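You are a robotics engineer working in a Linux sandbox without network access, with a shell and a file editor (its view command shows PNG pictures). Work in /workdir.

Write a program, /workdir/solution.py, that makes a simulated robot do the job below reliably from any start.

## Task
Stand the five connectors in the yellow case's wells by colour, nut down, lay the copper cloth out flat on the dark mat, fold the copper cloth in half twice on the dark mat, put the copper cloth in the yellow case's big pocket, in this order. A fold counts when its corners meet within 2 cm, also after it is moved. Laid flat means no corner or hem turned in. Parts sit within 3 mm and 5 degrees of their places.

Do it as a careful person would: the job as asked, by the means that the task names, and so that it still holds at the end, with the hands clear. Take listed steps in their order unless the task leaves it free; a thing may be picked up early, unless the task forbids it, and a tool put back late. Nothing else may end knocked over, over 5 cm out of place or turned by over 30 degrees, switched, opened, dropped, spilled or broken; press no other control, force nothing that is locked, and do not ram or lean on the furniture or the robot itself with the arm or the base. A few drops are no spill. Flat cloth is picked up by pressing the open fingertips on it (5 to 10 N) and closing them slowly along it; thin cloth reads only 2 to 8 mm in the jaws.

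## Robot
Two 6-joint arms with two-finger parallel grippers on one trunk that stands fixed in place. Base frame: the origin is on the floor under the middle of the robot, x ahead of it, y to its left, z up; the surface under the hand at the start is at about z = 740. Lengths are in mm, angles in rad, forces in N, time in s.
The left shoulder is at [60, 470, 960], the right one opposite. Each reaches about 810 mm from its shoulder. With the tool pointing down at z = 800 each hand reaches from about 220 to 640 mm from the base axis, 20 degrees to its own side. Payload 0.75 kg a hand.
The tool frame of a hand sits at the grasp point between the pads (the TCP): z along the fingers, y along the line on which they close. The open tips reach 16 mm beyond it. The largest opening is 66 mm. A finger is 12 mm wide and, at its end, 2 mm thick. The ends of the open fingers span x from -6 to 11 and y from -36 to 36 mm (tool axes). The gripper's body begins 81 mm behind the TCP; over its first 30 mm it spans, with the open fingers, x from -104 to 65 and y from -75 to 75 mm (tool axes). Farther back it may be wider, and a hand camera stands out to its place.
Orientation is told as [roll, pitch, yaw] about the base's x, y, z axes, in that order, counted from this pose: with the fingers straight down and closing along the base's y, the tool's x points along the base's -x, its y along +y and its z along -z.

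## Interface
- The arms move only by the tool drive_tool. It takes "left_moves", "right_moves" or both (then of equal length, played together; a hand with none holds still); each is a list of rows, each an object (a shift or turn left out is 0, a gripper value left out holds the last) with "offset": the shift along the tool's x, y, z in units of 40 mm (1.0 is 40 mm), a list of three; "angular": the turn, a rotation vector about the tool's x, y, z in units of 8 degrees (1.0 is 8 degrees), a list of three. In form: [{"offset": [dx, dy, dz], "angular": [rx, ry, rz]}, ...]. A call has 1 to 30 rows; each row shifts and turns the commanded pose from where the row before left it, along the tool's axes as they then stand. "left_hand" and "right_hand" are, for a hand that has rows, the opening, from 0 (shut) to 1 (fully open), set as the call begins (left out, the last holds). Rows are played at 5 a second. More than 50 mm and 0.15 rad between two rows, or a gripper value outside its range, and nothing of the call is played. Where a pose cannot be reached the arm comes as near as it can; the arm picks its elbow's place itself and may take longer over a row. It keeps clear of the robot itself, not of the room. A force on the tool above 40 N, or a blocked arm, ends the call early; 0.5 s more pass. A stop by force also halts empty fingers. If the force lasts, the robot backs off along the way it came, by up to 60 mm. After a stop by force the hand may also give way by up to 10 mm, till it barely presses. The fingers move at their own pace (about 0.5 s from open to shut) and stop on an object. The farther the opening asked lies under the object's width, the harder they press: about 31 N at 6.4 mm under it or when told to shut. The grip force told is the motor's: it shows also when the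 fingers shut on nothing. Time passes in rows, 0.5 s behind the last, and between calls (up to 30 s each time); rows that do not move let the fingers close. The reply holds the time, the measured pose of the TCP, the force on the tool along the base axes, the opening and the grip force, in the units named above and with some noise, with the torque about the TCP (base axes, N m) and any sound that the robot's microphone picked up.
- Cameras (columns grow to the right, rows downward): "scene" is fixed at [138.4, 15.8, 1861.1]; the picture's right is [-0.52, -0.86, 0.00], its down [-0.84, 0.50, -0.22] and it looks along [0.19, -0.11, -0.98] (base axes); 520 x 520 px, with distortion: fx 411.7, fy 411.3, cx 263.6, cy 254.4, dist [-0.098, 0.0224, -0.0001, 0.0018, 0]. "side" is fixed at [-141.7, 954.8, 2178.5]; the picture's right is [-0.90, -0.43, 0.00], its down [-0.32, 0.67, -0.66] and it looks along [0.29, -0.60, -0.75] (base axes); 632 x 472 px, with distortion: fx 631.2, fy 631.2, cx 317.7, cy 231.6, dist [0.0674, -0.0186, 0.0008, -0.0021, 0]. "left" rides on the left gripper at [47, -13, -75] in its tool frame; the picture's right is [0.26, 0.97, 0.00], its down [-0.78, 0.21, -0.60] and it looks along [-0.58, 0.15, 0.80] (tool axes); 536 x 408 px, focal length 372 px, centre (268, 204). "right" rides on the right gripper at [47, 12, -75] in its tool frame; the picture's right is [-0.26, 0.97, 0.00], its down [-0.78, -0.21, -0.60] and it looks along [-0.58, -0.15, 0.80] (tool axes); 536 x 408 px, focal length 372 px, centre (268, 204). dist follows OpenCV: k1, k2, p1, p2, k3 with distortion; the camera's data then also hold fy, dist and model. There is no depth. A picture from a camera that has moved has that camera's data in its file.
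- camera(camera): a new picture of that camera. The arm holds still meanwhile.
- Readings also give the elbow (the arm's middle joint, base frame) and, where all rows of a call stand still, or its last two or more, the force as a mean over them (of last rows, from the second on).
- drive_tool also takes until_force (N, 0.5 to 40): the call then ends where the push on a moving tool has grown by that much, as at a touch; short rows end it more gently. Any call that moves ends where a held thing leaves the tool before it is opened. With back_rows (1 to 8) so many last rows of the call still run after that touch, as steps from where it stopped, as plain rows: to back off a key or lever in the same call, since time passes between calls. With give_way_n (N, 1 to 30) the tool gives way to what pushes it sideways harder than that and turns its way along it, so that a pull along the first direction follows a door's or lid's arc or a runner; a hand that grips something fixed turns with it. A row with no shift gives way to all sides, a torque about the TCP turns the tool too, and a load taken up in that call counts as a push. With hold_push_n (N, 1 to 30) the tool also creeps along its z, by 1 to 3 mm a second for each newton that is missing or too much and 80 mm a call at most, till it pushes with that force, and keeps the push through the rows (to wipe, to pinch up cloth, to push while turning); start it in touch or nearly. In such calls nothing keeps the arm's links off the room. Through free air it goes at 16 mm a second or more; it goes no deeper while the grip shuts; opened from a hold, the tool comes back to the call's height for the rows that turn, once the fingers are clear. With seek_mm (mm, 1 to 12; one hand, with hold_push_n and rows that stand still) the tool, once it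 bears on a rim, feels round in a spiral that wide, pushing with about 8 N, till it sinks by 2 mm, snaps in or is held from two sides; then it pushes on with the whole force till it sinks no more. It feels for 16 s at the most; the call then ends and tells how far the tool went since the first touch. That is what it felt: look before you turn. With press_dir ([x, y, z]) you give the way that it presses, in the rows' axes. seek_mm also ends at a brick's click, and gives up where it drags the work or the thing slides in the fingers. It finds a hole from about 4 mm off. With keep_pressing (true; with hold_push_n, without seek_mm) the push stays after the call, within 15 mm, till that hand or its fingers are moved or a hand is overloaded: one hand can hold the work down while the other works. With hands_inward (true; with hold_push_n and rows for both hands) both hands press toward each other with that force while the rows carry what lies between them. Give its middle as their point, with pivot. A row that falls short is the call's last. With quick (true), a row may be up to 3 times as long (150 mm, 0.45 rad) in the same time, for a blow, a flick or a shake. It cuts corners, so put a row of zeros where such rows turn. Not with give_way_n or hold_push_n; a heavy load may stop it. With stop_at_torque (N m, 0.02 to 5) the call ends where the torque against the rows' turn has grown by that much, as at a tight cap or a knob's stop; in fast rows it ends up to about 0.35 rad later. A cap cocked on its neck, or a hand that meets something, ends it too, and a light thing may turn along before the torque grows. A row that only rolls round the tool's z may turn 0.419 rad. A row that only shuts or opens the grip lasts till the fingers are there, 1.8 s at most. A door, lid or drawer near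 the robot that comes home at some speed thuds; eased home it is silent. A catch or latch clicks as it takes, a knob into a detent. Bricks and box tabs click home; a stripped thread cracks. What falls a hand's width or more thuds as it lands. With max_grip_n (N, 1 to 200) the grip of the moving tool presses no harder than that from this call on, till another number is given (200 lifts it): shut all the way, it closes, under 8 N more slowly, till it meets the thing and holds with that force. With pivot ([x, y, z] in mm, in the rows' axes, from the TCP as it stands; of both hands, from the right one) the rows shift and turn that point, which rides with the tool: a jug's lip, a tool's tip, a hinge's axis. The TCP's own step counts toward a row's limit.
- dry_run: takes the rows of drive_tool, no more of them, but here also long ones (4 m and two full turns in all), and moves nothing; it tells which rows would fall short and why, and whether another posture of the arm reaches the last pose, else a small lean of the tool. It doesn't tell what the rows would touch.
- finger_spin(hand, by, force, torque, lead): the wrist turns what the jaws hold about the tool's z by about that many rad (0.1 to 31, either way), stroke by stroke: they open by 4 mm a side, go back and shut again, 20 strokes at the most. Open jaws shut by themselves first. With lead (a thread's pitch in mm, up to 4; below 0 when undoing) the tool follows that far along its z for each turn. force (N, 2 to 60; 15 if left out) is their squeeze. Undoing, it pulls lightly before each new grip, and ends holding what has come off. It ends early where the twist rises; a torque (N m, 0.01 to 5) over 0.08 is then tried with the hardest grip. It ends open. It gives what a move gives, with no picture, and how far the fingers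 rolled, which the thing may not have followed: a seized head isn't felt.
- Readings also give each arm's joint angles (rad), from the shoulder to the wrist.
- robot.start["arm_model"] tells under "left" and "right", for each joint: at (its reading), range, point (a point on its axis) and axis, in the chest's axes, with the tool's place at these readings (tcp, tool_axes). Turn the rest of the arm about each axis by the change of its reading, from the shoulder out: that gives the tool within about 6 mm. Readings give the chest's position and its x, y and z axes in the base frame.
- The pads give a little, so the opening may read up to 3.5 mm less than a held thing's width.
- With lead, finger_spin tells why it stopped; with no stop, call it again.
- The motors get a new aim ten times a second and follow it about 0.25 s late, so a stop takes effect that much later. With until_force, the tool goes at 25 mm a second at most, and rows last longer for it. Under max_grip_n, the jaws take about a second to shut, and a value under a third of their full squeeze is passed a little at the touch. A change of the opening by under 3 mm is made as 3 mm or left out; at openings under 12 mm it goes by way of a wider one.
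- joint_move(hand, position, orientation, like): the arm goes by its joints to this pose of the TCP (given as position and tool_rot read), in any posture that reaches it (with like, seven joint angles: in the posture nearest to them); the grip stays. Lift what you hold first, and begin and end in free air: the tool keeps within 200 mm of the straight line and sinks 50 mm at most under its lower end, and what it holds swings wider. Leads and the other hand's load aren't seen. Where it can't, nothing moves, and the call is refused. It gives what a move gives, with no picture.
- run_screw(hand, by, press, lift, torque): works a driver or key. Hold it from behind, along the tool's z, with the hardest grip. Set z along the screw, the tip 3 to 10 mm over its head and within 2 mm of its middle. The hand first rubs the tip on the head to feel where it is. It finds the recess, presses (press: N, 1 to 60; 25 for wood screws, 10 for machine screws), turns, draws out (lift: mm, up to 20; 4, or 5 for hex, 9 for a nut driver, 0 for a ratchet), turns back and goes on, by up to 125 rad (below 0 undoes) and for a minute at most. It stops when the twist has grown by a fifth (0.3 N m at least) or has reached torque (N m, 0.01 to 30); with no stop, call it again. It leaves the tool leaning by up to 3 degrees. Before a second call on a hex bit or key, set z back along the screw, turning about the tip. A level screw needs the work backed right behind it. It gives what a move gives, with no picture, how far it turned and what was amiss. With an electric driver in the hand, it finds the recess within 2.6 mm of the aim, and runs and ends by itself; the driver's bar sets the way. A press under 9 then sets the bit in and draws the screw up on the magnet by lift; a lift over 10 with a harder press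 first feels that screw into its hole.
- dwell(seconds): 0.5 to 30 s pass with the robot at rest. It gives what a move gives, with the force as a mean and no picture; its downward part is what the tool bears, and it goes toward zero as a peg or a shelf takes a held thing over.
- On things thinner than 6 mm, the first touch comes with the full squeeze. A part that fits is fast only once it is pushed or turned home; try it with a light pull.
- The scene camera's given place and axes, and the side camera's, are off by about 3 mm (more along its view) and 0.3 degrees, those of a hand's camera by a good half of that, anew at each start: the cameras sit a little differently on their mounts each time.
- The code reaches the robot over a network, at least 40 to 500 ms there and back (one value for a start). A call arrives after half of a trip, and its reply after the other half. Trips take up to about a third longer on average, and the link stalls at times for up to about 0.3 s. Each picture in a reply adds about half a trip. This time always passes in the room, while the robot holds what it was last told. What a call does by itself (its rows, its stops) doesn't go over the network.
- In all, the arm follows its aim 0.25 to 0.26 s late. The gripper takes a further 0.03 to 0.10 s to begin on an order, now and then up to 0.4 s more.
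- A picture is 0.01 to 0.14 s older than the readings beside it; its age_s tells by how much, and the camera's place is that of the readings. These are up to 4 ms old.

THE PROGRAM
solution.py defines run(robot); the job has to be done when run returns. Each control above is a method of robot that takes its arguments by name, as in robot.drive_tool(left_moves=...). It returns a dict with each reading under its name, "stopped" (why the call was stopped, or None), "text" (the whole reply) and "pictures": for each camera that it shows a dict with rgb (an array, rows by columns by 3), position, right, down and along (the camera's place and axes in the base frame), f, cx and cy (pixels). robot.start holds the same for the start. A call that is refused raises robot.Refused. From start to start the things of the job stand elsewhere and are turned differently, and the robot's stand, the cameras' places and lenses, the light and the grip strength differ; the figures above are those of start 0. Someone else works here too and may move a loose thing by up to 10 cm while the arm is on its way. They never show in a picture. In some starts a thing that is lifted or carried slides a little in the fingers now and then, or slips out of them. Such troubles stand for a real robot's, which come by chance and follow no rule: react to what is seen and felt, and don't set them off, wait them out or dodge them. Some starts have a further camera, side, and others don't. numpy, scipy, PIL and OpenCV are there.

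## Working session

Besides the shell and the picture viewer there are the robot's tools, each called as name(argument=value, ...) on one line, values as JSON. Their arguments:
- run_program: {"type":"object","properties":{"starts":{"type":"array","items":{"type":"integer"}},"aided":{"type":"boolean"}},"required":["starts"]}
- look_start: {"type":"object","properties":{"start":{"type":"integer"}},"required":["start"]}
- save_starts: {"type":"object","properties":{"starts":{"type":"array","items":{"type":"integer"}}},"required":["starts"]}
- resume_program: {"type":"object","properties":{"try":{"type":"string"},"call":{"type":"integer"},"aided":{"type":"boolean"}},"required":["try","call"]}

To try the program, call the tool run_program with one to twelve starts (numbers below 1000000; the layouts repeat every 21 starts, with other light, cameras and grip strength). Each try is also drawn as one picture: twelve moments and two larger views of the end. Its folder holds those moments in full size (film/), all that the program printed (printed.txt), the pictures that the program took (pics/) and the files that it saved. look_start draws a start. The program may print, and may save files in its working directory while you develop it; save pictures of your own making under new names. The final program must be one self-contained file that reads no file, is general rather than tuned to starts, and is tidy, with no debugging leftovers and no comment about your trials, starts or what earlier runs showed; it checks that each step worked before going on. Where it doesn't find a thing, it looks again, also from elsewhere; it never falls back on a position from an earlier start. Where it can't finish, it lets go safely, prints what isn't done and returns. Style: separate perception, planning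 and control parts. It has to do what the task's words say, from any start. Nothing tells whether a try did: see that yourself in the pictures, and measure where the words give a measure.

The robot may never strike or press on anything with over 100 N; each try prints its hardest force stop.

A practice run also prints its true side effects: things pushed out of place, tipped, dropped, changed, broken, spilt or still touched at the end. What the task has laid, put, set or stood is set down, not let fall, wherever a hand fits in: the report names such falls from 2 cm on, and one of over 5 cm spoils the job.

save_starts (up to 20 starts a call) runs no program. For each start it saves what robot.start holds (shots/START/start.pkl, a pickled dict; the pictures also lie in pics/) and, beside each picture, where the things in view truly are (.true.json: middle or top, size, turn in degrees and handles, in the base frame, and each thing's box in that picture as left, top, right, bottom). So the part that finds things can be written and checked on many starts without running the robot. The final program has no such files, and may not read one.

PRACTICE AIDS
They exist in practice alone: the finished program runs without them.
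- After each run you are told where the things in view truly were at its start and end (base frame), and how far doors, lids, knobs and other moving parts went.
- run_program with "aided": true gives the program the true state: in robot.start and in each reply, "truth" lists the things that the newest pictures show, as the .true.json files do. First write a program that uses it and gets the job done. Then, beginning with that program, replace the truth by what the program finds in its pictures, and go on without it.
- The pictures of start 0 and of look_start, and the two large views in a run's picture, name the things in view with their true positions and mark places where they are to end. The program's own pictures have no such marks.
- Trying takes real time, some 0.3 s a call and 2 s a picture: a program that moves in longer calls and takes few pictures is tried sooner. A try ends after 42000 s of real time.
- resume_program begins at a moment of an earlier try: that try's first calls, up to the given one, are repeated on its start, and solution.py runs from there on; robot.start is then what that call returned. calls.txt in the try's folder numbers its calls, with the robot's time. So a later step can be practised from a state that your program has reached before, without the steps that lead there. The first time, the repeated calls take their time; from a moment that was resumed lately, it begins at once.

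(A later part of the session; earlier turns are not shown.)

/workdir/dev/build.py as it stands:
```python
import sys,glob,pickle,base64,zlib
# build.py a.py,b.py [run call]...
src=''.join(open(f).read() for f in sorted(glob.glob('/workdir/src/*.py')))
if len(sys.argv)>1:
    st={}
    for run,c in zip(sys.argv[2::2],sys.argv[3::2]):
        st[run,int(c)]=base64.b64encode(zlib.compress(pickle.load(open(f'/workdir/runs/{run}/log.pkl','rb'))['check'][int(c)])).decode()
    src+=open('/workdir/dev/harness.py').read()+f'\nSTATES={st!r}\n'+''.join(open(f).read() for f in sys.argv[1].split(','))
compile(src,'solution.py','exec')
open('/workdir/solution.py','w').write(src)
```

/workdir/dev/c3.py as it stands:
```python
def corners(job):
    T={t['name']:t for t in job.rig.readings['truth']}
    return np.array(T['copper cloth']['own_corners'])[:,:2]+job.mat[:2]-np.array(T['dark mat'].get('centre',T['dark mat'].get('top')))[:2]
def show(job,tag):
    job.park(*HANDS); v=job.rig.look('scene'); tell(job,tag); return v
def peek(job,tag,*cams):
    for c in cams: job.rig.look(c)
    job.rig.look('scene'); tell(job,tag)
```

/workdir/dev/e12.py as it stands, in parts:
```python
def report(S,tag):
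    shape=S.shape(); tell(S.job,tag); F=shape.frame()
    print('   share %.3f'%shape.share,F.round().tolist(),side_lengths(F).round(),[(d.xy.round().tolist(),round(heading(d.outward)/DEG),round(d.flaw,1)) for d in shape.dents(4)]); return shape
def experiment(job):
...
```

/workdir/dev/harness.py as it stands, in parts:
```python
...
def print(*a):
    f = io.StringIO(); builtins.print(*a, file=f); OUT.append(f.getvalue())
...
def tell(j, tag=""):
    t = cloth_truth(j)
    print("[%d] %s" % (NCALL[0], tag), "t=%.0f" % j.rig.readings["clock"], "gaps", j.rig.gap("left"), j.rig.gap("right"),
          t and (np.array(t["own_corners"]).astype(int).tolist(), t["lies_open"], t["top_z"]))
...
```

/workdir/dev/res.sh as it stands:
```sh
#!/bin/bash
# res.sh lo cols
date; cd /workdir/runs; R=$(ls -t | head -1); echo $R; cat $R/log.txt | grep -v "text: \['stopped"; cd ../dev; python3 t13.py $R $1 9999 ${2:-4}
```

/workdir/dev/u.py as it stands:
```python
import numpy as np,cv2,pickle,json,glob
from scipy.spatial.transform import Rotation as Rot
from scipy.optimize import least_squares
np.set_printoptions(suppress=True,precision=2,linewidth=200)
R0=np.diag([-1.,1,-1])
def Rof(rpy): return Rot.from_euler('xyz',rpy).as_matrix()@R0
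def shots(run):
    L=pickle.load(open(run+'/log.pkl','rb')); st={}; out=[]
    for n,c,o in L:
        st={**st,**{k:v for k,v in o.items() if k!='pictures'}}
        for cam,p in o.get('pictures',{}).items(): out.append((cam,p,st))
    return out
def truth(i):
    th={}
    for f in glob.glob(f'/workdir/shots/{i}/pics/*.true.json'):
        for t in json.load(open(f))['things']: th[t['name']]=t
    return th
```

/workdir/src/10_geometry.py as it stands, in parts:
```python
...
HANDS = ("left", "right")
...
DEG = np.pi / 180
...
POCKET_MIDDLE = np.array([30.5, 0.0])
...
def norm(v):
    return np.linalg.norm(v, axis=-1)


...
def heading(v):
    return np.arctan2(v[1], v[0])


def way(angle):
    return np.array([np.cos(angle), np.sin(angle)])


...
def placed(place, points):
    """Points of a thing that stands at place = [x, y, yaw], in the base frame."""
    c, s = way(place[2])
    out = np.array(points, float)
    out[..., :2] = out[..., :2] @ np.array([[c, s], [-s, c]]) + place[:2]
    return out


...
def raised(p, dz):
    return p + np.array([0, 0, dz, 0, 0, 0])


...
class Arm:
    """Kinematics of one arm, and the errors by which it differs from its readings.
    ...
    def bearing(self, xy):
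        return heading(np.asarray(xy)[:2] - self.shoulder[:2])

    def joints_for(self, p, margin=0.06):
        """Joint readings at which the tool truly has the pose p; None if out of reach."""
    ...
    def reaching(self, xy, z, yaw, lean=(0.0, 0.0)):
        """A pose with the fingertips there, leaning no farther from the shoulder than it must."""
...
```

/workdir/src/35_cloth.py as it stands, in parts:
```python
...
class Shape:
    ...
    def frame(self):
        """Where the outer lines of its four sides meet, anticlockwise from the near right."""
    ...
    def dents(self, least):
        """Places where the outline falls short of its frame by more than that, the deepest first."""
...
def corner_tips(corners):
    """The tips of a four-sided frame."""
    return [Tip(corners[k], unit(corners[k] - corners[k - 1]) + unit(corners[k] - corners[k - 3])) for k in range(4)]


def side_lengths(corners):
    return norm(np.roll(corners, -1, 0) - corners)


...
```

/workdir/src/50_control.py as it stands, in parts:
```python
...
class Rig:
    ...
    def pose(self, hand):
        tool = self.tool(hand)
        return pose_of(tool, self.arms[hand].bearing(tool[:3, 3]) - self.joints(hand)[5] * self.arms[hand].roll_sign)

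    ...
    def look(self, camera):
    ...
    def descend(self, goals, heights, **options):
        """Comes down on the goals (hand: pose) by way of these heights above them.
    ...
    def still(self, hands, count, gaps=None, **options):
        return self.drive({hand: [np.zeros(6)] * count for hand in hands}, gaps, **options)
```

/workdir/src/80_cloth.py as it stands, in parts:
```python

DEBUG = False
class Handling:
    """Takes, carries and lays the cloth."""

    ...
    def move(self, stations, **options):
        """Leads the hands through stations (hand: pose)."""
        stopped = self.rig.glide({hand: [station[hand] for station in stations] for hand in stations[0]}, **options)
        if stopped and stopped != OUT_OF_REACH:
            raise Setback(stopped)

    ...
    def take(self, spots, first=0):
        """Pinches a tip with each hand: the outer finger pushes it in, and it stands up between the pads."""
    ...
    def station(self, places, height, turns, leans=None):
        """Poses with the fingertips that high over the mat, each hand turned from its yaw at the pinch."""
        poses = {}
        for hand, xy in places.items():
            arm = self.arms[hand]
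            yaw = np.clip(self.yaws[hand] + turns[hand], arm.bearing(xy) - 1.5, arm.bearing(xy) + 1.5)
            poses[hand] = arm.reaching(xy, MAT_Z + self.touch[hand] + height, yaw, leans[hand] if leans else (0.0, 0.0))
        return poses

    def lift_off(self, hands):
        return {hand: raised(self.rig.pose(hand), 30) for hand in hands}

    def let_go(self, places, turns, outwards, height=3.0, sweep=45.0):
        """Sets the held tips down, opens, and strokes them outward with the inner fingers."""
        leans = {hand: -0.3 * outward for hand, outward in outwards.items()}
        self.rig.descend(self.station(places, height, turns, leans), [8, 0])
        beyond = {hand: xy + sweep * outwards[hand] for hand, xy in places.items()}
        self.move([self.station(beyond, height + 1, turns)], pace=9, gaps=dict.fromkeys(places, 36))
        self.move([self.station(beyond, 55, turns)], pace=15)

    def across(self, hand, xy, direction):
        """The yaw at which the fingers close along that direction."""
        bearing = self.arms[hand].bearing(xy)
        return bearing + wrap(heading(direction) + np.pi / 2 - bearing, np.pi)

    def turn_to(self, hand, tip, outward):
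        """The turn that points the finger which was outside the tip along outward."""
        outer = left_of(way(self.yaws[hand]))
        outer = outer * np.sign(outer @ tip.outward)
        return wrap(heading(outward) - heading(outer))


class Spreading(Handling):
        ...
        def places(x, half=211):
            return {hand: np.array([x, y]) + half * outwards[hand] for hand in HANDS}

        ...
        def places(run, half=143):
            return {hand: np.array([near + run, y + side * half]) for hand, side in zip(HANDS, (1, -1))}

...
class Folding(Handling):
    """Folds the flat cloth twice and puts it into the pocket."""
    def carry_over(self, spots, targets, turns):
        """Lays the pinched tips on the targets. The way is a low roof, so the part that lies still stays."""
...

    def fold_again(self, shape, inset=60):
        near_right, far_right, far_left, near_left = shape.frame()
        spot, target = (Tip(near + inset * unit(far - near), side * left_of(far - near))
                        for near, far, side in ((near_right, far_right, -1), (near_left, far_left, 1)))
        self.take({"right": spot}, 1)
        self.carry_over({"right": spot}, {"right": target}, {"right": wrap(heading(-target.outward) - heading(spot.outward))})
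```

```bash
cd /workdir; cat src/10_geometry.py src/40_planning.py src/50_control.py src/60_survey.py
```

```text
"""Packs a range test kit: five connectors into their wells, then the copper cloth,
spread out and folded twice on the mat, into the big pocket.

Parts: geometry, perception, planning, control, and the job that ties them together.
Lengths are in mm, angles in rad. A pose is [x, y, z, yaw, lean_x, lean_y]: the place of
the TCP, the heading of the hand, and the way and angle by which the fingers lean.
"""
import itertools

import cv2
import numpy as np
from scipy import ndimage
from scipy.optimize import least_squares
from scipy.spatial.transform import Rotation

# ======================================================================================
# Geometry
# ======================================================================================

HANDS = ("left", "right")
UP = np.array([0.0, 0.0, 1.0])
FINGERS_DOWN = np.diag([-1.0, 1.0, -1.0])
TIP = 16.0
FULL_GAP = 66.0
DEG = np.pi / 180

TABLE_Z = 740.0
MAT_Z = 742.0
MAT_HALF = 205.0
CASE_HALF = np.array([145.0, 113.0])
CASE_RIM_Z = 774.0
POCKET_MIDDLE = np.array([30.5, 0.0])
POCKET_HALF = np.array([111.5, 110.0])
POCKET_Z = 744.0
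RING_Z = 772.7
RING_OUTER = 17.5
RING_INNER = 12.3
WELL_FLOOR_Z = 750.0
CLOTH_SIDE = 320.0
WELLS = {"green": (-113.1, -87.05), "white": (-113.1, -43.95), "blue": (-113.1, 3.1),
         "orange": (-113.1, 44.15), "red": (-113.1, 85.15)}
SQUARE = np.array([[-1.0, -1.0], [1.0, -1.0], [1.0, 1.0], [-1.0, 1.0]])


def norm(v):
    return np.linalg.norm(v, axis=-1)


def unit(v):
    v = np.asarray(v, float)
    return v / np.maximum(norm(v), 1e-9)[..., None]


def wrap(angle, period=2 * np.pi):
    return (angle + period / 2) % period - period / 2


def heading(v):
    return np.arctan2(v[1], v[0])


def way(angle):
    return np.array([np.cos(angle), np.sin(angle)])


def left_of(v):
    return np.stack([-v[..., 1], v[..., 0]], -1)


def at_height(xy, z):
    xy = np.asarray(xy, float)[..., :2]
    return np.concatenate([xy, np.broadcast_to(z, xy.shape[:-1])[..., None]], -1)


def placed(place, points):
    """Points of a thing that stands at place = [x, y, yaw], in the base frame."""
    c, s = way(place[2])
    out = np.array(points, float)
    out[..., :2] = out[..., :2] @ np.array([[c, s], [-s, c]]) + place[:2]
    return out


def unplaced(place, points):
    c, s = way(place[2])
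    return (np.asarray(points, float)[..., :2] - place[:2]) @ np.array([[c, -s], [s, c]])


def turn(rotvec):
    return cv2.Rodrigues(np.asarray(rotvec, float))[0]


def rotvec_of(matrix):
    return Rotation.from_matrix(matrix).as_rotvec()


def frame(rotation, origin):
    out = np.eye(4)
    out[:3, :3], out[:3, 3] = rotation, origin
    return out


def twist(x):
    return frame(turn(x[:3]), x[3:6])


def moved(transform, points):
    return np.asarray(points, float) @ transform[:3, :3].T + transform[:3, 3]


def pose(xy, z, yaw=0.0, lean=(0.0, 0.0)):
    return np.array([xy[0], xy[1], z, yaw, lean[0], lean[1]], float)


def raised(p, dz):
    return p + np.array([0, 0, dz, 0, 0, 0])


def frame_of(p):
    return frame(turn([p[5], -p[4], 0.0]) @ turn(p[3] * UP) @ FINGERS_DOWN, p[:3])


def pose_of(transform, near_yaw):
    fingers = transform[:3, 2]
    lean = unit(fingers[:2]) * np.arccos(np.clip(-fingers[2], -1, 1))
    upright = turn([-lean[1], lean[0], 0.0]) @ transform[:3, :3]
    yaw = near_yaw + wrap(heading(-upright[:2, 0]) - near_yaw)
    return pose(transform[:2, 3], transform[2, 3], yaw, lean)


def by_tips(p):
    """The pose that puts the fingertips, not the TCP, at the place of p."""
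    return np.r_[p[:3] - TIP * frame_of(p)[:3, 2], p[3:]]


def support_z(xy, mat, case):
    """The height of what a small thing would rest on there."""
    on_case = unplaced(case, xy)
    if (np.abs(on_case - POCKET_MIDDLE) < POCKET_HALF).all():
        return POCKET_Z
    if (np.abs(on_case) < CASE_HALF).all():
        return RING_Z
    return MAT_Z if (np.abs(unplaced(mat, xy)) < MAT_HALF).all() else TABLE_Z


def most_lean_ahead(tips):
    """How far the fingers may lean along x there before the gripper nears the robot's plate."""
    return (tips[0] - 248 + 0.6 * max(0.0, tips[2] - 765)) / 103


class Setback(Exception):
    """A step did not work out; the job looks again and decides how to go on."""


class Arm:
    """Kinematics of one arm, and the errors by which it differs from its readings.

    errors: six joint offsets, a shift of the shoulder, a twist of the camera on its mount.
    """

    JOINTS = [0, 1, 3, 4, 5, 6]
    ERROR_SPREAD = np.array([0.03, 0.02, 0.02, 0.06, 0.04, 0.06, 8, 8, 6,
                             0.004, 0.004, 0.004, 2, 2, 2])

    def __init__(self, model, chest):
        def pick(key):
            return np.array(model[key], float)[self.JOINTS]

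        self.zero, self.limits = pick("at"), pick("range")
        self.axes, self.points = unit(pick("axis")), pick("point") + chest
        axes = Rotation.from_matrix(np.array(model["tool_axes"]).T).as_matrix()
        self.tool = frame(axes, np.array(model["tcp"]) + chest)
        self.shoulder = self.points[1]
        self.hand_length = norm(self.points[4] - self.tool[:3, 3])
        self.span = norm(self.points[2] - self.points[1]) + norm(self.points[4] - self.points[2])
        self.roll_sign = np.sign(self.axes[5] @ self.tool[:3, 2])
        self.errors = np.zeros(15)

    def chain(self, q):
        """Tool frame at the joint angles q, and the joints' axes and points there."""
        rotation, shift = np.eye(3), np.zeros(3)
        axes, points = np.empty((6, 3)), np.empty((6, 3))
        for j in range(6):
            axes[j], points[j] = rotation @ self.axes[j], rotation @ self.points[j] + shift
            rotation = rotation @ turn(self.axes[j] * (q[j] - self.zero[j]))
            shift = points[j] - rotation @ self.points[j]
        return frame(rotation, shift) @ self.tool, axes, points

    def correction(self, q, errors=None):
        """Takes a frame on the hand from where it is read to where it truly is."""
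        errors = self.errors if errors is None else errors
        out = self.chain(q + errors[:6])[0] @ np.linalg.inv(self.chain(q)[0])
        out[:3, 3] += errors[6:9]
        return out

    def true_camera(self, q, read_frame, errors=None):
        errors = self.errors if errors is None else errors
        return self.correction(q, errors) @ read_frame @ twist(errors[9:])

    def bearing(self, xy):
        return heading(np.asarray(xy)[:2] - self.shoulder[:2])

    def joints_for(self, p, margin=0.06):
        """Joint readings at which the tool truly has the pose p; None if out of reach."""
        goal = frame_of(p)
        goal[:3, 3] -= self.errors[6:9]
        wrist = goal[:3, 3] - self.hand_length * goal[:3, 2]
        if norm(wrist - self.shoulder) > self.span - 40 * margin - 1:
            return None
        bearing = self.bearing(wrist)
        q = np.array([bearing * self.axes[0, 2], 0.1, 1.7, 0.0, 1.2,
                      wrap(bearing - p[3]) * self.roll_sign])
        for _ in range(40):
            now, axes, points = self.chain(q)
            miss = np.r_[(goal[:3, 3] - now[:3, 3]) / 300, rotvec_of(goal[:3, :3] @ now[:3, :3].T)]
            if norm(miss) < 2e-4:
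                q = q - self.errors[:6]
                inside = (q > self.limits[:, 0] + margin) & (q < self.limits[:, 1] - margin)
                return q if inside.all() and q[4] > 0.12 else None
            jacobian = np.vstack([np.cross(axes, now[:3, 3] - points).T / 300, axes.T])
            step = np.linalg.solve(jacobian.T @ jacobian + 1e-5 * np.eye(6), jacobian.T @ miss)
            q = q + step * min(1.0, 0.5 / np.abs(step).max())
        return None

    def takes(self, p):
        """Whether the arm has the pose with room to spare, and keeps off the robot's own plate."""
        fingers = frame_of(p)[:3, 2]
        wrist, tips = p[:3] - self.hand_length * fingers - self.errors[6:9], p[:3] + TIP * fingers
        return (norm(wrist - self.shoulder) < self.span - 14 and p[4] <= most_lean_ahead(tips) + 1e-6
                and self.joints_for(p) is not None)

    def reaching(self, xy, z, yaw, lean=(0.0, 0.0)):
        """A pose with the fingertips there, leaning no farther from the shoulder than it must."""
        for more in np.arange(0, 1.35, 0.03):
            leaning = lean + more * way(self.bearing(xy))
            leaning[0] = min(leaning[0], most_lean_ahead(at_height(xy, z)))
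            p = by_tips(pose(xy, z, yaw, leaning))
            if self.takes(p):
                return p
        raise Setback("a place is out of reach")


# ======================================================================================
# Planning
# ======================================================================================

def finger_room(p, gap, posts):
    """The least distance from the fingers, which widen upward, to posts [x, y, top, radius]."""
    rise = posts[:, 2] - (p[2] - TIP)
    posts, rise = posts[rise > -3], np.maximum(rise[rise > -3], 0)
    x, y = np.abs(unplaced(p[[0, 1, 3]], posts)).T
    beside = np.maximum(x - 10 - 0.3 * rise, 0)
    behind = np.maximum(np.maximum(y - gap / 2 - 3 - 0.22 * rise, gap / 2 - y), 0)
    return np.min(np.hypot(beside, behind) - posts[:, 3], initial=100.0)


def roomy_pose(arm, xy, z, gap, posts, liked_yaw):
    """The upright pose there that leaves the fingers most room among the posts."""
    poses = [pose(xy, z, yaw) for yaw in arm.bearing(xy) + np.arange(-100, 101, 5) * DEG]
    poses.sort(key=lambda p: 2 * abs(p[3] - liked_yaw) - min(finger_room(p, gap, posts), 16))
    for p in poses:
        if all(arm.joints_for(raised(p, dz)) is not None for dz in (0, 100)):
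            return p
    return None


def pinch_pose(arm, tip, z, depth, tilt):
    """Fingers that close on the tip's outward line, depth mm inside it, the outer one lower by tilt.

    Both fingertips have to bear, so the hand may only lean across that line. Where that is not
    enough to reach, the line is turned.
    """
    xy = tip.xy - depth * tip.outward
    bearing = arm.bearing(xy)
    swing = wrap(heading(tip.outward) + np.pi / 2 - bearing, np.pi)
    for share in np.arange(1, -0.01, -0.05):
        yaw = bearing + share * swing
        closing = left_of(way(yaw)) * np.sign(left_of(way(yaw)) @ tip.outward)
        for lean in sorted(np.arange(-0.36, 0.63, 0.03), key=abs):
            p = by_tips(pose(xy, z, yaw, lean * way(yaw) - tilt * closing))
            if arm.takes(p) and arm.joints_for(raised(p, 55)) is not None:
                return p
    return None


def pinch_cost(arm, tip):
    """How awkward the tip is for this arm, in rad of leaning and turning."""
    p = pinch_pose(arm, tip, MAT_Z, 17, 0.0)
    if p is None:
        return np.inf
    return norm(p[4:]) + 2 * abs(way(p[3]) @ tip.outward)


def share_out(arms, tips):
    """Gives two tips to the hands. Returns how awkward that is, and which hand takes which."""
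    spots = dict(zip(HANDS, sorted(tips, key=lambda tip: -tip.xy[1])))
    across = unit(spots["left"].xy - spots["right"].xy)[1]
    return sum(pinch_cost(arms[hand], spots[hand]) for hand in HANDS) + 1 - across, spots


# ======================================================================================
# Control: the robot's calls, in true poses
# ======================================================================================

OUT_OF_REACH = "out of reach"


class Rig:
    """Moves the hands and takes pictures, with the arms' errors taken out."""

    MAX_ROWS = 30

    def __init__(self, robot):
        self.robot = robot
        self.readings = {key: value for key, value in robot.start.items() if key != "pictures"}
        chest = np.array(self.readings["chest position"])
        self.arms = {hand: Arm(self.readings["arm_model"][hand], chest) for hand in HANDS}
        self.aims = {hand: self.read_frame(hand) for hand in HANDS}
        self.tones = {}
        self.scene_twist = np.zeros(6)

    def call(self, control, **arguments):
        reply = getattr(self.robot, control)(**arguments)
        self.readings.update({key: value for key, value in reply.items() if key != "pictures"})
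        return reply

    def joints(self, hand):
        return np.array(self.readings[hand + "_joint angles"])[Arm.JOINTS]

    def read_frame(self, hand):
        rotation = Rotation.from_euler("xyz", self.readings[hand + "_tool_rot"]).as_matrix()
        return frame(rotation @ FINGERS_DOWN, self.readings[hand + "_position"])

    def tool(self, hand):
        return self.arms[hand].correction(self.joints(hand)) @ self.read_frame(hand)

    def pose(self, hand):
        tool = self.tool(hand)
        return pose_of(tool, self.arms[hand].bearing(tool[:3, 3]) - self.joints(hand)[5] * self.arms[hand].roll_sign)

    def lag(self, hand):
        """The twist from where the hand was told to be to where it is."""
        step = np.linalg.inv(self.aims[hand]) @ self.read_frame(hand)
        return np.r_[rotvec_of(step[:3, :3]), step[:3, 3]]

    def gap(self, hand):
        return self.readings[hand + "_finger_gap"]

    def force(self, hand):
        return np.array(self.readings[hand + "_wrist_force"])

    def look(self, camera):
        view = View(self.call("camera", camera=camera)["pictures"][camera], self.tones.get(camera))
        if camera in HANDS:
            view.joints, view.tool, view.gap = self.joints(camera), self.tool(camera), self.gap(camera)
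            view.frame = self.arms[camera].true_camera(view.joints, view.read_frame)
        else:
            view.frame = view.read_frame @ twist(self.scene_twist)
        return view

    def rows(self, hand, poses, start, longest=1.0):
        """Rows that lead from the read frame start through the true poses."""
        arm, q, rows = self.arms[hand], self.joints(hand), []
        for p in poses:
            solved = arm.joints_for(p, 0.0)
            if solved is None: print("unreachable row", hand, p)
            q = q if solved is None else solved
            goal = np.linalg.inv(arm.correction(q)) @ frame_of(p)
            step = np.linalg.inv(start) @ goal
            shift, rotvec = step[:3, 3], rotvec_of(step[:3, :3])
            shift = shift * min(1.0, longest * 49 / max(norm(shift), 1e-9))
            rotvec = rotvec * min(1.0, longest * 0.148 / max(norm(rotvec), 1e-9))
            rows.append(np.r_[rotvec, shift])
            start = start @ twist(rows[-1])
        return rows

    @staticmethod
    def moves(rows):
        return {hand + "_moves": [{"offset": (s[3:] / 40).tolist(), "angular": (s[:3] / (8 * DEG)).tolist()}
                                  for s in steps] for hand, steps in rows.items()}

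    def passable(self, hand, poses):
        """Whether the arm gets through these poses without meeting the robot or its limits."""
        if any(self.arms[hand].joints_for(p) is None for p in poses):
            return False
        path = [self.pose(hand), *poses]
        poses = [a + (b - a) * k / 3 for a, b in zip(path, path[1:]) for k in (1, 2, 3)]
        reply = self.robot.dry_run(**self.moves({hand: self.rows(hand, poses, self.aims[hand], np.inf)}))
        print("DRY", {k: v for k, v in reply.items() if k != "pictures"})
        return "short" not in reply["text"]

    def drive(self, rows, gaps=None, **options):
        """Plays rows (hand: list of twists in the tool's axes). Gives why it stopped, or None."""
        count = len(next(iter(rows.values())))
        for first in range(0, count, self.MAX_ROWS):
            part = {hand: steps[first:first + self.MAX_ROWS] for hand, steps in rows.items()}
            arguments = self.moves(part)
            if first == 0:
                arguments.update({hand + "_hand": float(gap / FULL_GAP) for hand, gap in (gaps or {}).items()})
            reply = self.call("drive_tool", **arguments, **options)
            stopped = reply["stopped"] or (OUT_OF_REACH if OUT_OF_REACH in reply["text"] else None)
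            for hand, steps in part.items():
                for step in steps:
                    self.aims[hand] = self.aims[hand] @ twist(step)
                if stopped or "hold_push_n" in options or norm(self.lag(hand)[3:]) > 25:
                    self.aims[hand] = self.read_frame(hand)
            if stopped:
                return stopped
        return None

    def glide(self, paths, pace=35.0, gaps=None, rest=0, heed=0.2, **options):
        """Leads the hands through their poses (hand: list of poses), pace mm a row.

        heed: the share of the joints' present lag that the way makes up for.
        """
        paths = {hand: [self.pose(hand), *path] for hand, path in paths.items()}
        legs = {hand: list(zip(path, path[1:])) for hand, path in paths.items()}
        poses = {hand: [] for hand in paths}
        for leg in zip(*legs.values()):
            count = max(max(norm(b[:3] - a[:3]) / pace, norm(b[3:] - a[3:]) / min(0.125, pace / 150))
                        for a, b in leg)
            count = max(1, int(np.ceil(count - 0.2)))
            for hand, (a, b) in zip(paths, leg):
                poses[hand] += [a + (b - a) * (k + 1) / count for k in range(count)]
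        for hand in paths:
            self.aims[hand] = self.aims[hand] @ twist(heed * self.lag(hand))
        rows = {hand: self.rows(hand, poses[hand], self.aims[hand]) + [np.zeros(6)] * rest
                for hand in paths}
        return self.drive(rows, gaps, **options)

    def descend(self, goals, heights, **options):
        """Comes down on the goals (hand: pose) by way of these heights above them.

        The joints keep turning one way, so their lag is steady and each step can make up for it.
        """
        for height in heights:
            stopped = self.glide({hand: [raised(goal, height)] for hand, goal in goals.items()},
                                 pace=5, heed=0.75, **options)
            if stopped:
                raise Setback("the way down is blocked")

    def still(self, hands, count, gaps=None, **options):
        return self.drive({hand: [np.zeros(6)] * count for hand in hands}, gaps, **options)


# ======================================================================================
# The job
# ======================================================================================

PARK = {"left": pose((170, 690), 1020, 0.6), "right": pose((170, -690), 1020, -0.6)}

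# Places from which the hands look at the landmarks: offset, height, yaw, lean (degrees).
SURVEY_VIEWS = {
    "right": [("case", (-170, 0), 1030, 0, (0, 0)), ("case", (-120, 0), 880, 0, (0, 0)),
              ("case", (-100, 60), 900, -55, (0, 0)), ("case", (-60, -20), 960, 10, (-22, 0)),
              ("case", (-110, -70), 900, 65, (0, 0)), ("mat", (-130, -200), 1000, 45, (0, 0)),
              ("mat", (-110, -60), 900, 130, (10, 15)), ("mat", (-60, -70), 940, 55, (12, 16)),
              ("mat", (60, -120), 890, -40, (20, 15))],
    "left": [("mat", (-160, 140), 1030, -40, (0, 0)), ("mat", (-100, 200), 900, 0, (0, 0)),
             ("mat", (60, 170), 870, 5, (22, -12)), ("mat", (-60, 50), 950, -80, (10, -20)),
             ("mat", (-120, -30), 890, -90, (12, -30)), ("mat", (-110, 130), 890, -140, (0, 0)),
             ("mat", (-130, 150), 880, 100, (0, 0))],
}


class Job:
    def __init__(self, robot):
        self.rig = Rig(robot)
        self.mat = self.case = None

    def cloth_place(self):
        """Where the middle of the flat cloth should be: on the mat, and in good reach of both hands."""
        return np.array([max(self.mat[0] - 25, 435), self.mat[1] + np.clip(-20 - self.mat[1], -25, 25)])

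    def park(self, *hands):
        rig = self.rig
        paths = {}
        for hand in hands:
            now = rig.pose(hand)
            if norm(now[:3] - PARK[hand][:3]) > 40:
                clear = now if now[2] > 900 else rig.arms[hand].reaching(now[:2], 890, now[3], now[4:])
                paths[hand] = [clear, PARK[hand]]
        if paths:
            rig.glide(paths, pace=45)

    def find_landmarks(self):
        """Finds the mat and the case again, with the hands out of the scene camera's way."""
        self.park(*HANDS)
        scene = self.rig.look("scene")
        mat, case = find_mat(scene), find_case(scene)
        if mat is not None and norm(mat[:2] - self.mat[:2]) > 4:
            self.mat = mat
        if case is not None:
            self.case = case
        return scene

    def survey(self):
        """Finds the mat and the case, and measures each arm's errors against them."""
        rig = self.rig
        self.park(*HANDS)
        scene = rig.look("scene")
        self.mat = find_mat(scene)
        rig.tones["scene"] = scene.tone_on(self.mat)
        scene.set_tone(rig.tones["scene"])
        self.case = find_case(scene)
        survey = Survey(rig.arms, self.mat, self.case)
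        survey.add("scene", scene, 0.9 * DEG)
        for hand in HANDS:
            for count, (landmark, offset, z, yaw, lean) in enumerate(SURVEY_VIEWS[hand]):
                goal = pose(getattr(survey, landmark)[:2] + offset, z, yaw * DEG, np.array(lean) * DEG)
                if rig.arms[hand].joints_for(goal) is None:
                    print("unreachable", hand, count)
                    continue
                rig.glide({hand: [goal]}, pace=45, rest=1)
                view = rig.look(hand)
                tone = None if hand in rig.tones else view.tone_on(survey.mat)
                if tone:
                    rig.tones[hand] = tone
                    view.set_tone(tone)
                if survey.add(hand, view, (9 if count == 0 else 2.7) * DEG):
                    survey.solve()
            self.park(hand)
        self.mat, self.case, rig.scene_twist = survey.mat, survey.case, survey.scene_twist
```

View /workdir/pics/a.png

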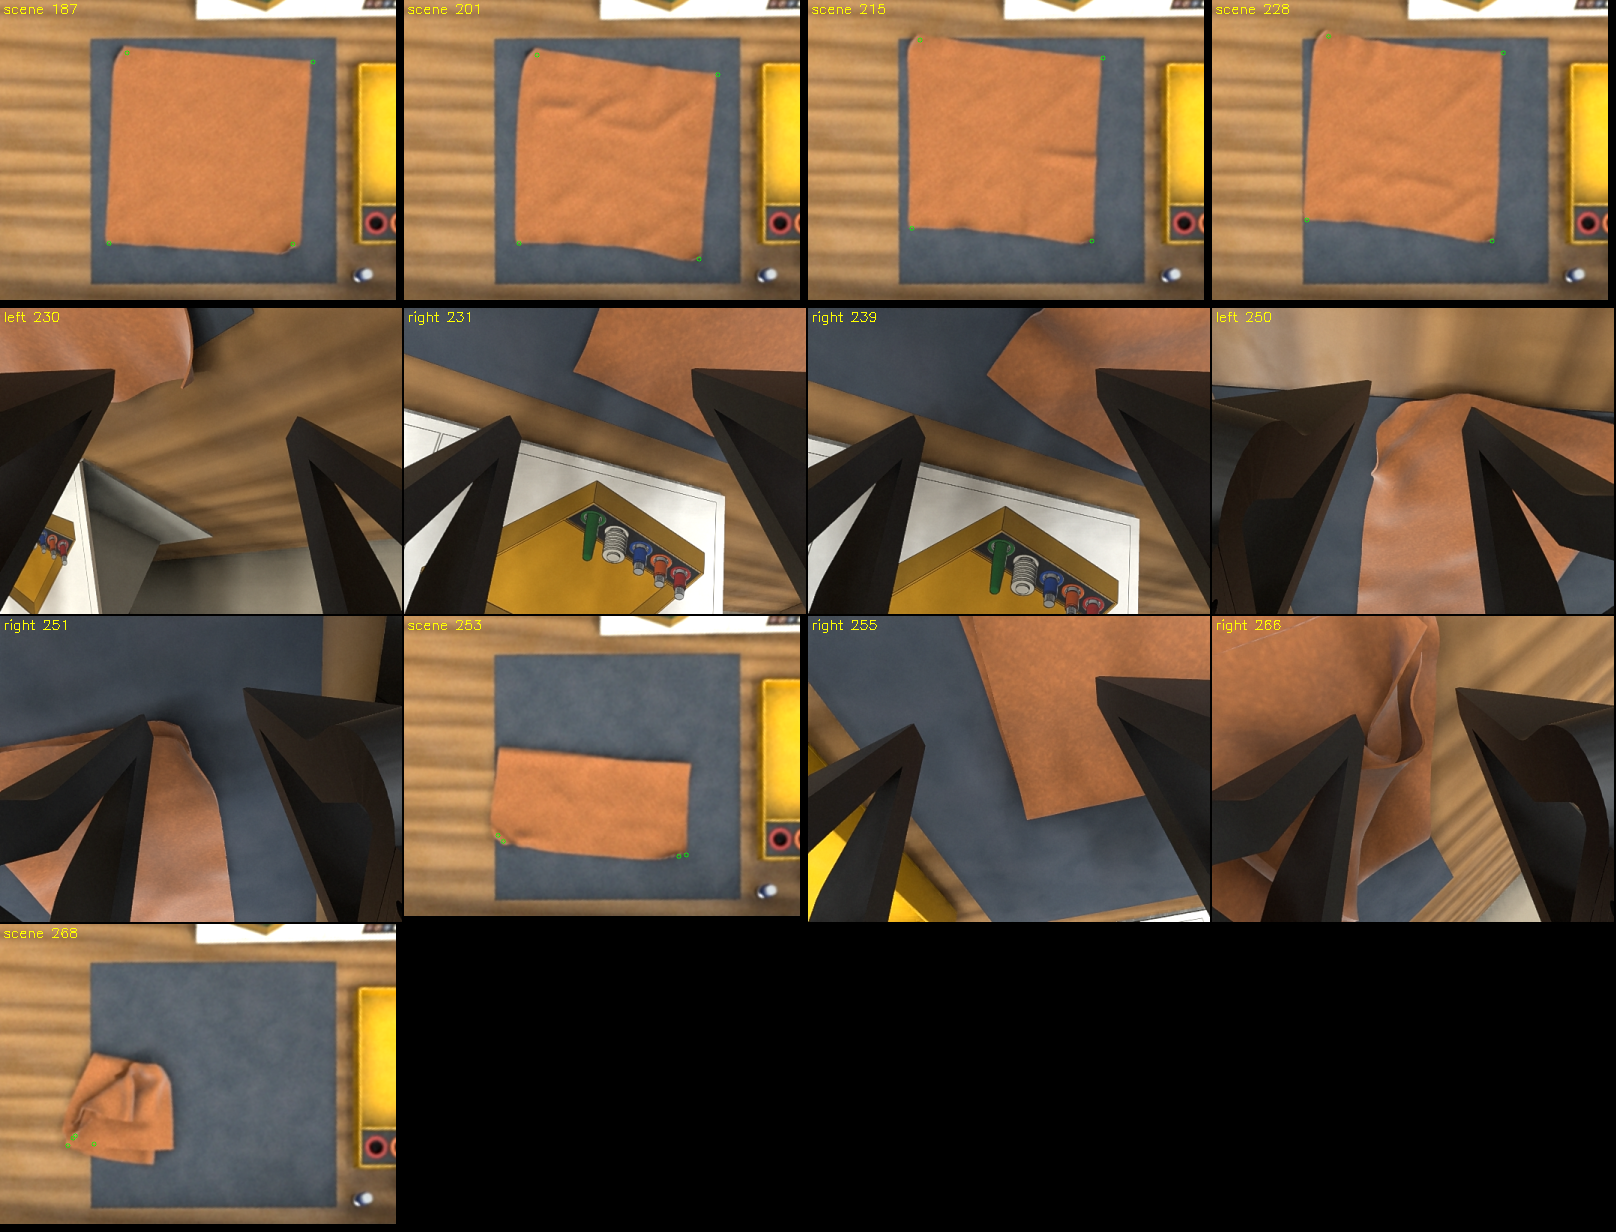

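View /workdir/runs/030_start10/film.png

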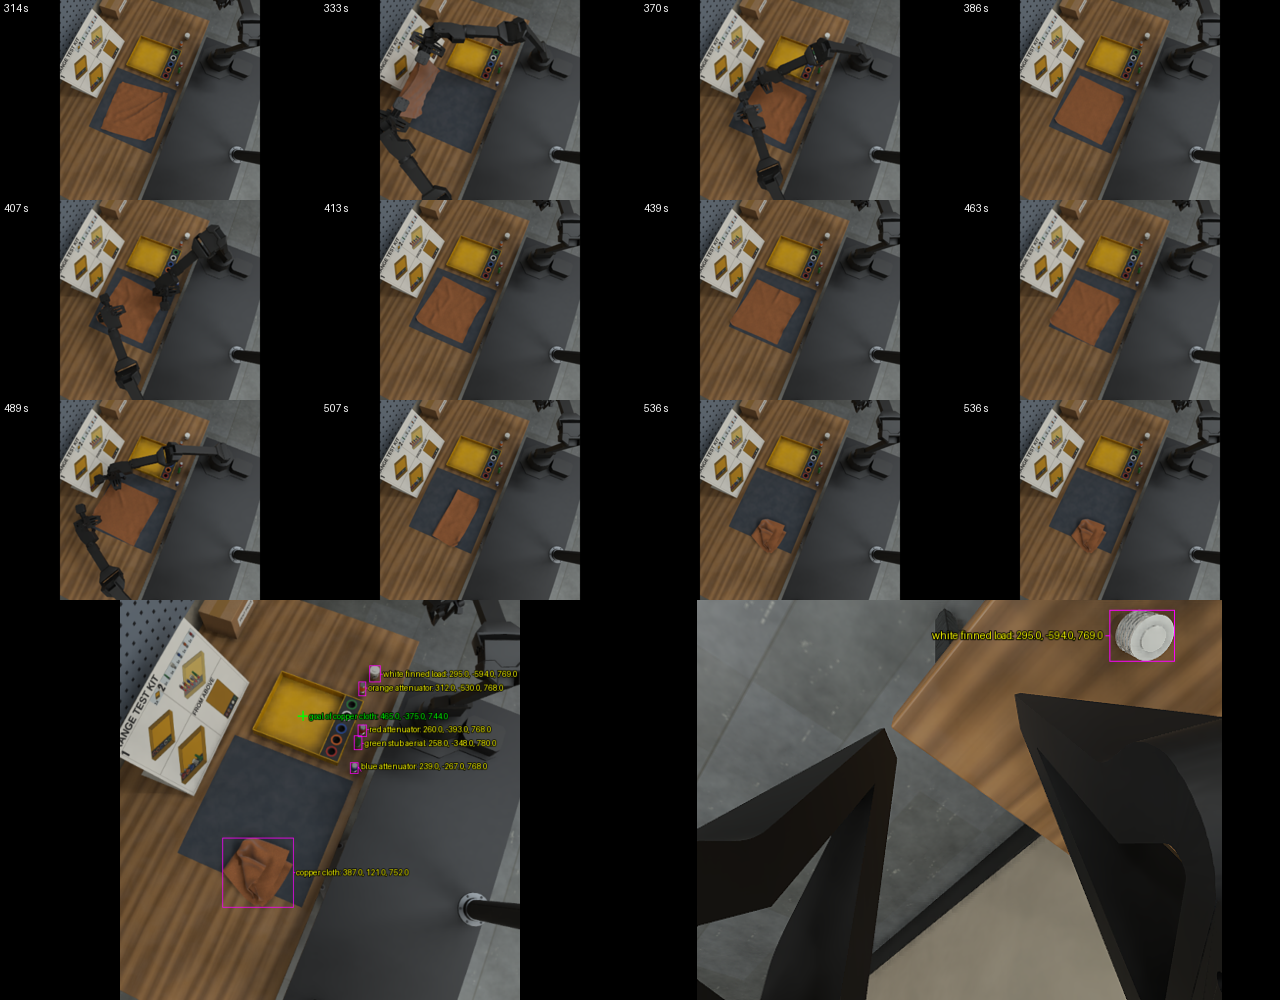

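```bash
cd /workdir/dev; cat lib.py; cat t13.py; cat > t18.py <<'E'
from lib import *
st=pickle.loads(pickle.load(open('/workdir/runs/030_start10/log.pkl','rb'))['check'][253])
rd=st['rig']['readings']; arms={h:Arm(rd['arm_model'][h],np.array(rd['chest position'])) for h in HANDS}
a=arms['left']; print(a.span,a.hand_length,a.limits/DEG,a.shoulder)
for h,xy in [('left',(290,-150)),('left',(290,-180)),('left',(290,-200)),('left',(290,-220)),('right',(440,100)),('right',(440,130)),('right',(440,150)),('right',(440,170)),('right',(290,130)),('right',(290,160))]:
    try: p=arms[h].reaching(np.array(xy,float),744,arms[h].bearing(xy)); print(h,xy,norm(np.array(xy)-arms[h].shoulder[:2]).round(),(norm(p[4:])/DEG).round(), (arms[h].joints_for(p)/DEG).round())
    except Setback: print(h,xy,'no')
E
python3 t18.py; tail -5 /workdir/runs/030_start10/calls.txt | cut -c1-200
```

```text
import glob,json,pickle,time,sys,os
exec(''.join(open(f).read() for f in sorted(glob.glob('/workdir/src/*.py'))))
from u import truth
np.set_printoptions(suppress=True,precision=2,linewidth=200)
def views(run,only=None):
    run='/workdir/runs/'+run; V=pickle.load(open(run+'/log.pkl','rb'))['views']
    fs=[f for f in sorted(glob.glob(run+'/pics/*.png'),key=lambda f:int(os.path.basename(f).split('_')[0])) if not os.path.basename(f).startswith('000')][-len(V):]
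    out=[]
    for f,d in zip(fs,V):
        assert d['camera'] in f,(f,d['camera'])
        if only and not only(d): continue
        p=json.load(open(f[:-4]+'.json')); p['rgb']=cv2.imread(f)[:,:,::-1]; v=View(p,d['tone']); v.frame=d['frame']; v.tool=d['tool']; v.joints=d['joints']; v.gap=d['gap']; v.info=d; v.file=f; v.call=d['call']; v.camera=d['camera']; out.append(v)
    return out
def state(run,call):
    return pickle.loads(pickle.load(open('/workdir/runs/'+run+'/log.pkl','rb'))['check'][call])
def sheet(ims,cols,name='a'):
    ims=[i if i.ndim==3 else np.dstack([i]*3) for i in ims]; ims=[np.clip(i,0,255).astype(np.uint8) for i in ims]
    H=max(i.shape[0] for i in ims)+2;W=max(i.shape[1] for i in ims)+2
    ims=[np.pad(i,((0,H-i.shape[0]),(0,W-i.shape[1]),(0,0))) for i in ims]
    while len(ims)%cols: ims.append(np.zeros((H,W,3),np.uint8))
    cv2.imwrite(f'/workdir/pics/{name}.png',np.vstack([np.hstack(ims[i:i+cols]) for i in range(0,len(ims),cols)])[:,:,::-1])
def txt(im,s,xy=(3,13)):
    im=np.ascontiguousarray(np.clip(im,0,255).astype(np.uint8)); cv2.putText(im,str(s),xy,0,.45,(255,255,0),1); return im
def ortho(v,plan,z=742):
    return v.sample(v.rgb,v.project(at_height(plan.xy,z)))
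def up(im): return np.ascontiguousarray(np.swapaxes(im,0,1)[::-1,::-1])
PAL=np.array([(70,80,100),(150,110,60),(230,200,0),(255,0,0),(255,130,0),(0,60,255),(0,200,0),(255,160,170),(255,255,255),(0,0,0),(90,0,90)],np.uint8)
def crop(im,px,r,s=1):
    o=cv2.getRectSubPix(np.clip(im,0,255).astype(np.uint8),(2*r,2*r),tuple(float(a) for a in px)); return cv2.resize(o,None,fx=s,fy=s,interpolation=cv2.INTER_NEAREST)
def overlay(v,o,r=75,s=3,centre=None):
    px=v.project(o.points); c=np.rint(px.mean(0) if centre is None else centre); im=crop(v.rgb*1.4,c-.5,r,s); ok=o.agreeing(v)
    for p,k in zip(px,ok): cv2.circle(im,tuple(np.rint((p-c+r+.5)*s-.5).astype(int)),1,(0,255,255) if k else (255,0,255),-1)
    return im
from lib import *
run,lo,hi=sys.argv[1],int(sys.argv[2]),int(sys.argv[3]); cols=int(sys.argv[4]) if len(sys.argv)>4 else 3
V=views(run,lambda d:lo<=d['call']<=hi); pl=Plan((200,-330),(700,330),1.25); ims=[]
for v in V:
    if v.camera=='scene':
        im=np.clip(ortho(v,pl)*1.5,0,255).astype(np.uint8)
        t=[t for t in v.info['truth'] or [] if 'cloth' in t['name']]
        for c in (t[0]['own_corners'] if t else []): cv2.circle(im,tuple(np.rint(pl.to_cells(c)).astype(int)),3,(0,255,0),1)
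        im=up(im)
    else: im=v.rgb*1.3
    ims.append(txt(cv2.resize(np.clip(im,0,255).astype(np.uint8),None,fx=.75,fy=.75,interpolation=cv2.INTER_AREA),'%s %d'%(v.camera,v.call)))
sheet(ims,cols)
605.8103003340202 199.77209514844654 [[-175.  175.]
 [-104.   70.]
 [   2.  178.]
 [-175.  175.]
 [-105.  126.]
 [-175.  175.]] [ 60.2 470.  960. ]
left (290, -150) 661.0 21.0 [70. 65. 41. -0. 53. -0.]
left (290, -180) 689.0 29.0 [71. 66. 42. -0. 43. -0.]
left (290, -200) 708.0 38.0 [71. 66. 46. -0. 30. -0.]
left (290, -220) 727.0 50.0 [72. 66. 52. -0. 12. -0.]
right (440, 100) 685.0 29.0 [56. 65. 45.  0. 41. -0.]
right (440, 130) 710.0 38.0 [58. 67. 45.  0. 31. -0.]
right (440, 150) 727.0 50.0 [59. 66. 52.  0. 12. -0.]
right (440, 170) no
right (290, 130) 643.0 15.0 [69. 65. 41.  0. 59. -0.]
right (290, 160) 671.0 24.0 [70. 65. 43.  0. 48. -0.]
264 529.2 s drive_tool
265 530.5 s drive_tool
266 530.5 s camera
267 535.9 s drive_tool
268 536.0 s camera
```

```bash
cd /workdir; python3 - <<'E'
s=open('src/80_cloth.py').read()
a=s.index('    def fold_again(self')
s=s[:a]+'''    def fold_again(self, shape):
        near_right, far_right, far_left, near_left = corner_tips(shape.frame())
        spots = self.take({"left": near_right, "right": far_right})
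        self.carry_over(spots, {"left": near_left, "right": far_left}, {"left": 2.0, "right": -1.2})

    def stow(self, shape):
        """Takes the packet by its four corners and lays it along a diagonal of the pocket."""
        stack = self.take({"right": corner_tips(shape.frame())[3]}, 1)["right"]
        middle, along = placed(self.job.case, POCKET_MIDDLE), way(self.job.case[2] + np.pi / 4)
        turn_by = self.turn_to("right", stack, along)

        def station(xy, height, share=1.0):
            return self.station({"right": xy}, height, {"right": share * turn_by})

        self.move([self.lift_off(["right"]), station((stack.xy + shape.middle) / 2, 130, 0), station(shape.middle, 260, 0),
                   station(middle + (20, 60), 300), station(middle - 95 * along, 290)], pace=22, rest=4)
        print("hung"); self.rig.look("scene"); self.rig.look("left")
        self.move([station(middle + run * along, height) for run, height in ((-95, 205), (-65, 160), (0, 95), (65, 30))], pace=14)
        self.rig.descend(station(middle + 85 * along, 12), [6, 0])
        self.rig.look("scene"); tell(self.job, "down")
        self.rig.still(["right"], 3, gaps={"right": 30})
        self.move([station(middle + 90 * along, 80)], pace=12)
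'''
s=s.replace("arm.bearing(xy) - 1.5, arm.bearing(xy) + 1.5","arm.bearing(xy) - 2.3, arm.bearing(xy) + 2.3")
a=s.index('    def let_go(');b=s.index('    def across(')
s=s[:a]+'''    def let_go(self, places, turns, outwards, height=3.0, sweep=45.0):
        """Sets the held tips down, opens, and strokes them outward with the inner fingers."""
        low, swept = {}, {}
        for hand, xy in places.items():
            outward = outwards[hand]
            if norm(xy + sweep * outward - self.arms[hand].shoulder[:2]) < EASY_REACH:
                low.update(self.station({hand: xy}, height, turns, {hand: -0.3 * outward}))
                swept.update(self.station({hand: xy + sweep * outward}, height + 1, turns))
            else:
                low.update(self.station({hand: xy}, height + 10, turns))
                swept[hand] = raised(low[hand], 6)
        self.rig.descend(low, [8, 0])
        if DEBUG: print("   low", [(self.rig.pose(h) - low[h])[:3] for h in low]); self.rig.look("scene"); tell(self.job, "low")
        self.move([swept], pace=9, gaps=dict.fromkeys(places, 36))
        self.move([{hand: raised(p, 55) for hand, p in swept.items()}], pace=15)

'''+s[b:]
s=s.replace("DEBUG = False\n","DEBUG = False\nEASY_REACH = 690.0\n")
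open('src/80_cloth.py','w').write(s)
E
cat > dev/e13.py <<'E'
def report(S,tag):
    shape=S.shape(); tell(S.job,tag); F=shape.frame()
    print('   share %.3f'%shape.share,F.round().tolist(),side_lengths(F).round(),[(d.xy.round().tolist(),round(heading(d.outward)/DEG),round(float(d.flaw),1)) for d in shape.dents(4)]); return shape
def experiment(job):
    global DEBUG
    rig=job.rig; F=Folding(job); F.touch={'left':4.,'right':.5}; shape=report(F,'start')
    DEBUG=True
    F.fold_again(shape); rig.look('right'); rig.look('left'); shape=report(F,'fold2'); DEBUG=False
    F.stow(shape); rig.look('right'); report(F,'stowed')
E
cd dev; python3 build.py c3.py,e13.py 030_start10 253; sed -i 's/Plan((200,-330),(700,330),1.25)/Plan((200,-520),(700,330),1.4)/' t13.py
```

```text
(no output)
```

resume_program(try="030_start10", call=253, aided=true)

```text
start 10: the program ran to its end; ended at 513 s after 3 calls; force stops 0; side effects: none; picture: runs/031_start10/film.png
truly, at the start (base frame, mm): red attenuator middle [260.0, -393.0, 768.0], turned -94.0 degrees; orange attenuator middle [312.0, -530.0, 768.0], turned 177.0 degrees; blue attenuator middle [239.0, -267.0, 768.0], turned -89.0 degrees; white finned load middle [295.0, -594.0, 769.0], turned 68.0 degrees; green stub aerial middle [258.0, -348.0, 780.0], turned -85.0 degrees; copper cloth middle [457.0, 287.0, 759.0], its own corners [[514.0, 366.0, 754.0], [463.0, 298.0, 741.0], [391.0, 175.0, 743.0], [511.0, 325.0, 747.0]], 21% lying open; dark mat top [430.0, -30.0, 742.0], turned -90.0 degrees; yellow case's big pocket top [465.0, -375.0, 744.0], turned -90.0 degrees; yellow case middle [435.0, -375.0, 757.0], turned -90.0 degrees
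truly, at the end (base frame, mm): red attenuator middle [260.0, -393.0, 768.0], turned -94.0 degrees; orange attenuator middle [312.0, -530.0, 768.0], turned 177.0 degrees; blue attenuator middle [239.0, -267.0, 768.0], turned -89.0 degrees; white finned load middle [295.0, -594.0, 769.0], turned 68.0 degrees; green stub aerial middle [258.0, -348.0, 780.0], turned -85.0 degrees; copper cloth middle [385.0, 15.0, 745.0], its own corners [[334.0, 172.0, 743.0], [301.0, -141.0, 753.0], [299.0, -129.0, 761.0], [324.0, 164.0, 743.0]], 50% lying open; dark mat top [430.0, -30.0, 742.0], turned -90.0 degrees; yellow case's big pocket top [465.0, -375.0, 744.0], turned -90.0 degrees; yellow case middle [435.0, -375.0, 757.0], turned -90.0 degrees; leaflet middle [764.0, -210.0, 873.0], turned -89.0 degrees
EXCEPTION
```

```bash
cd /workdir/dev; ./res.sh 0 4
```

```text
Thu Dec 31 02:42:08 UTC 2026
031_start10
resumed ('030_start10', 253) 506.8 506.9
[254] start t=507 gaps 36.3 36.1 ([[334, 172, 743], [301, -141, 753], [299, -129, 761], [324, 164, 743]], 0.5, 761.0)
   share 0.515 [[287.0, -140.0], [452.0, -147.0], [481.0, 172.0], [315.0, 188.0]] [165. 320. 167. 329.] [([304.0, -134.0], -161, 17.2), ([327.0, 176.0], 136, 16.7), ([477.0, 170.0], 28, 4.4)]
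   tip left [ 286.81 -140.22] None
Traceback (most recent call last):
  File "solution.py", line 1771, in run
    experiment(job)
  File "solution.py", line 1795, in experiment
    F.fold_again(shape); rig.look('right'); rig.look('left'); shape=report(F,'fold2'); DEBUG=False
  File "solution.py", line 1700, in fold_again
    spots = self.take({"left": near_right, "right": far_right})
  File "solution.py", line 1490, in take
    raise Setback("a corner is not where it was")
<run_path>.Setback: a corner is not where it was
```

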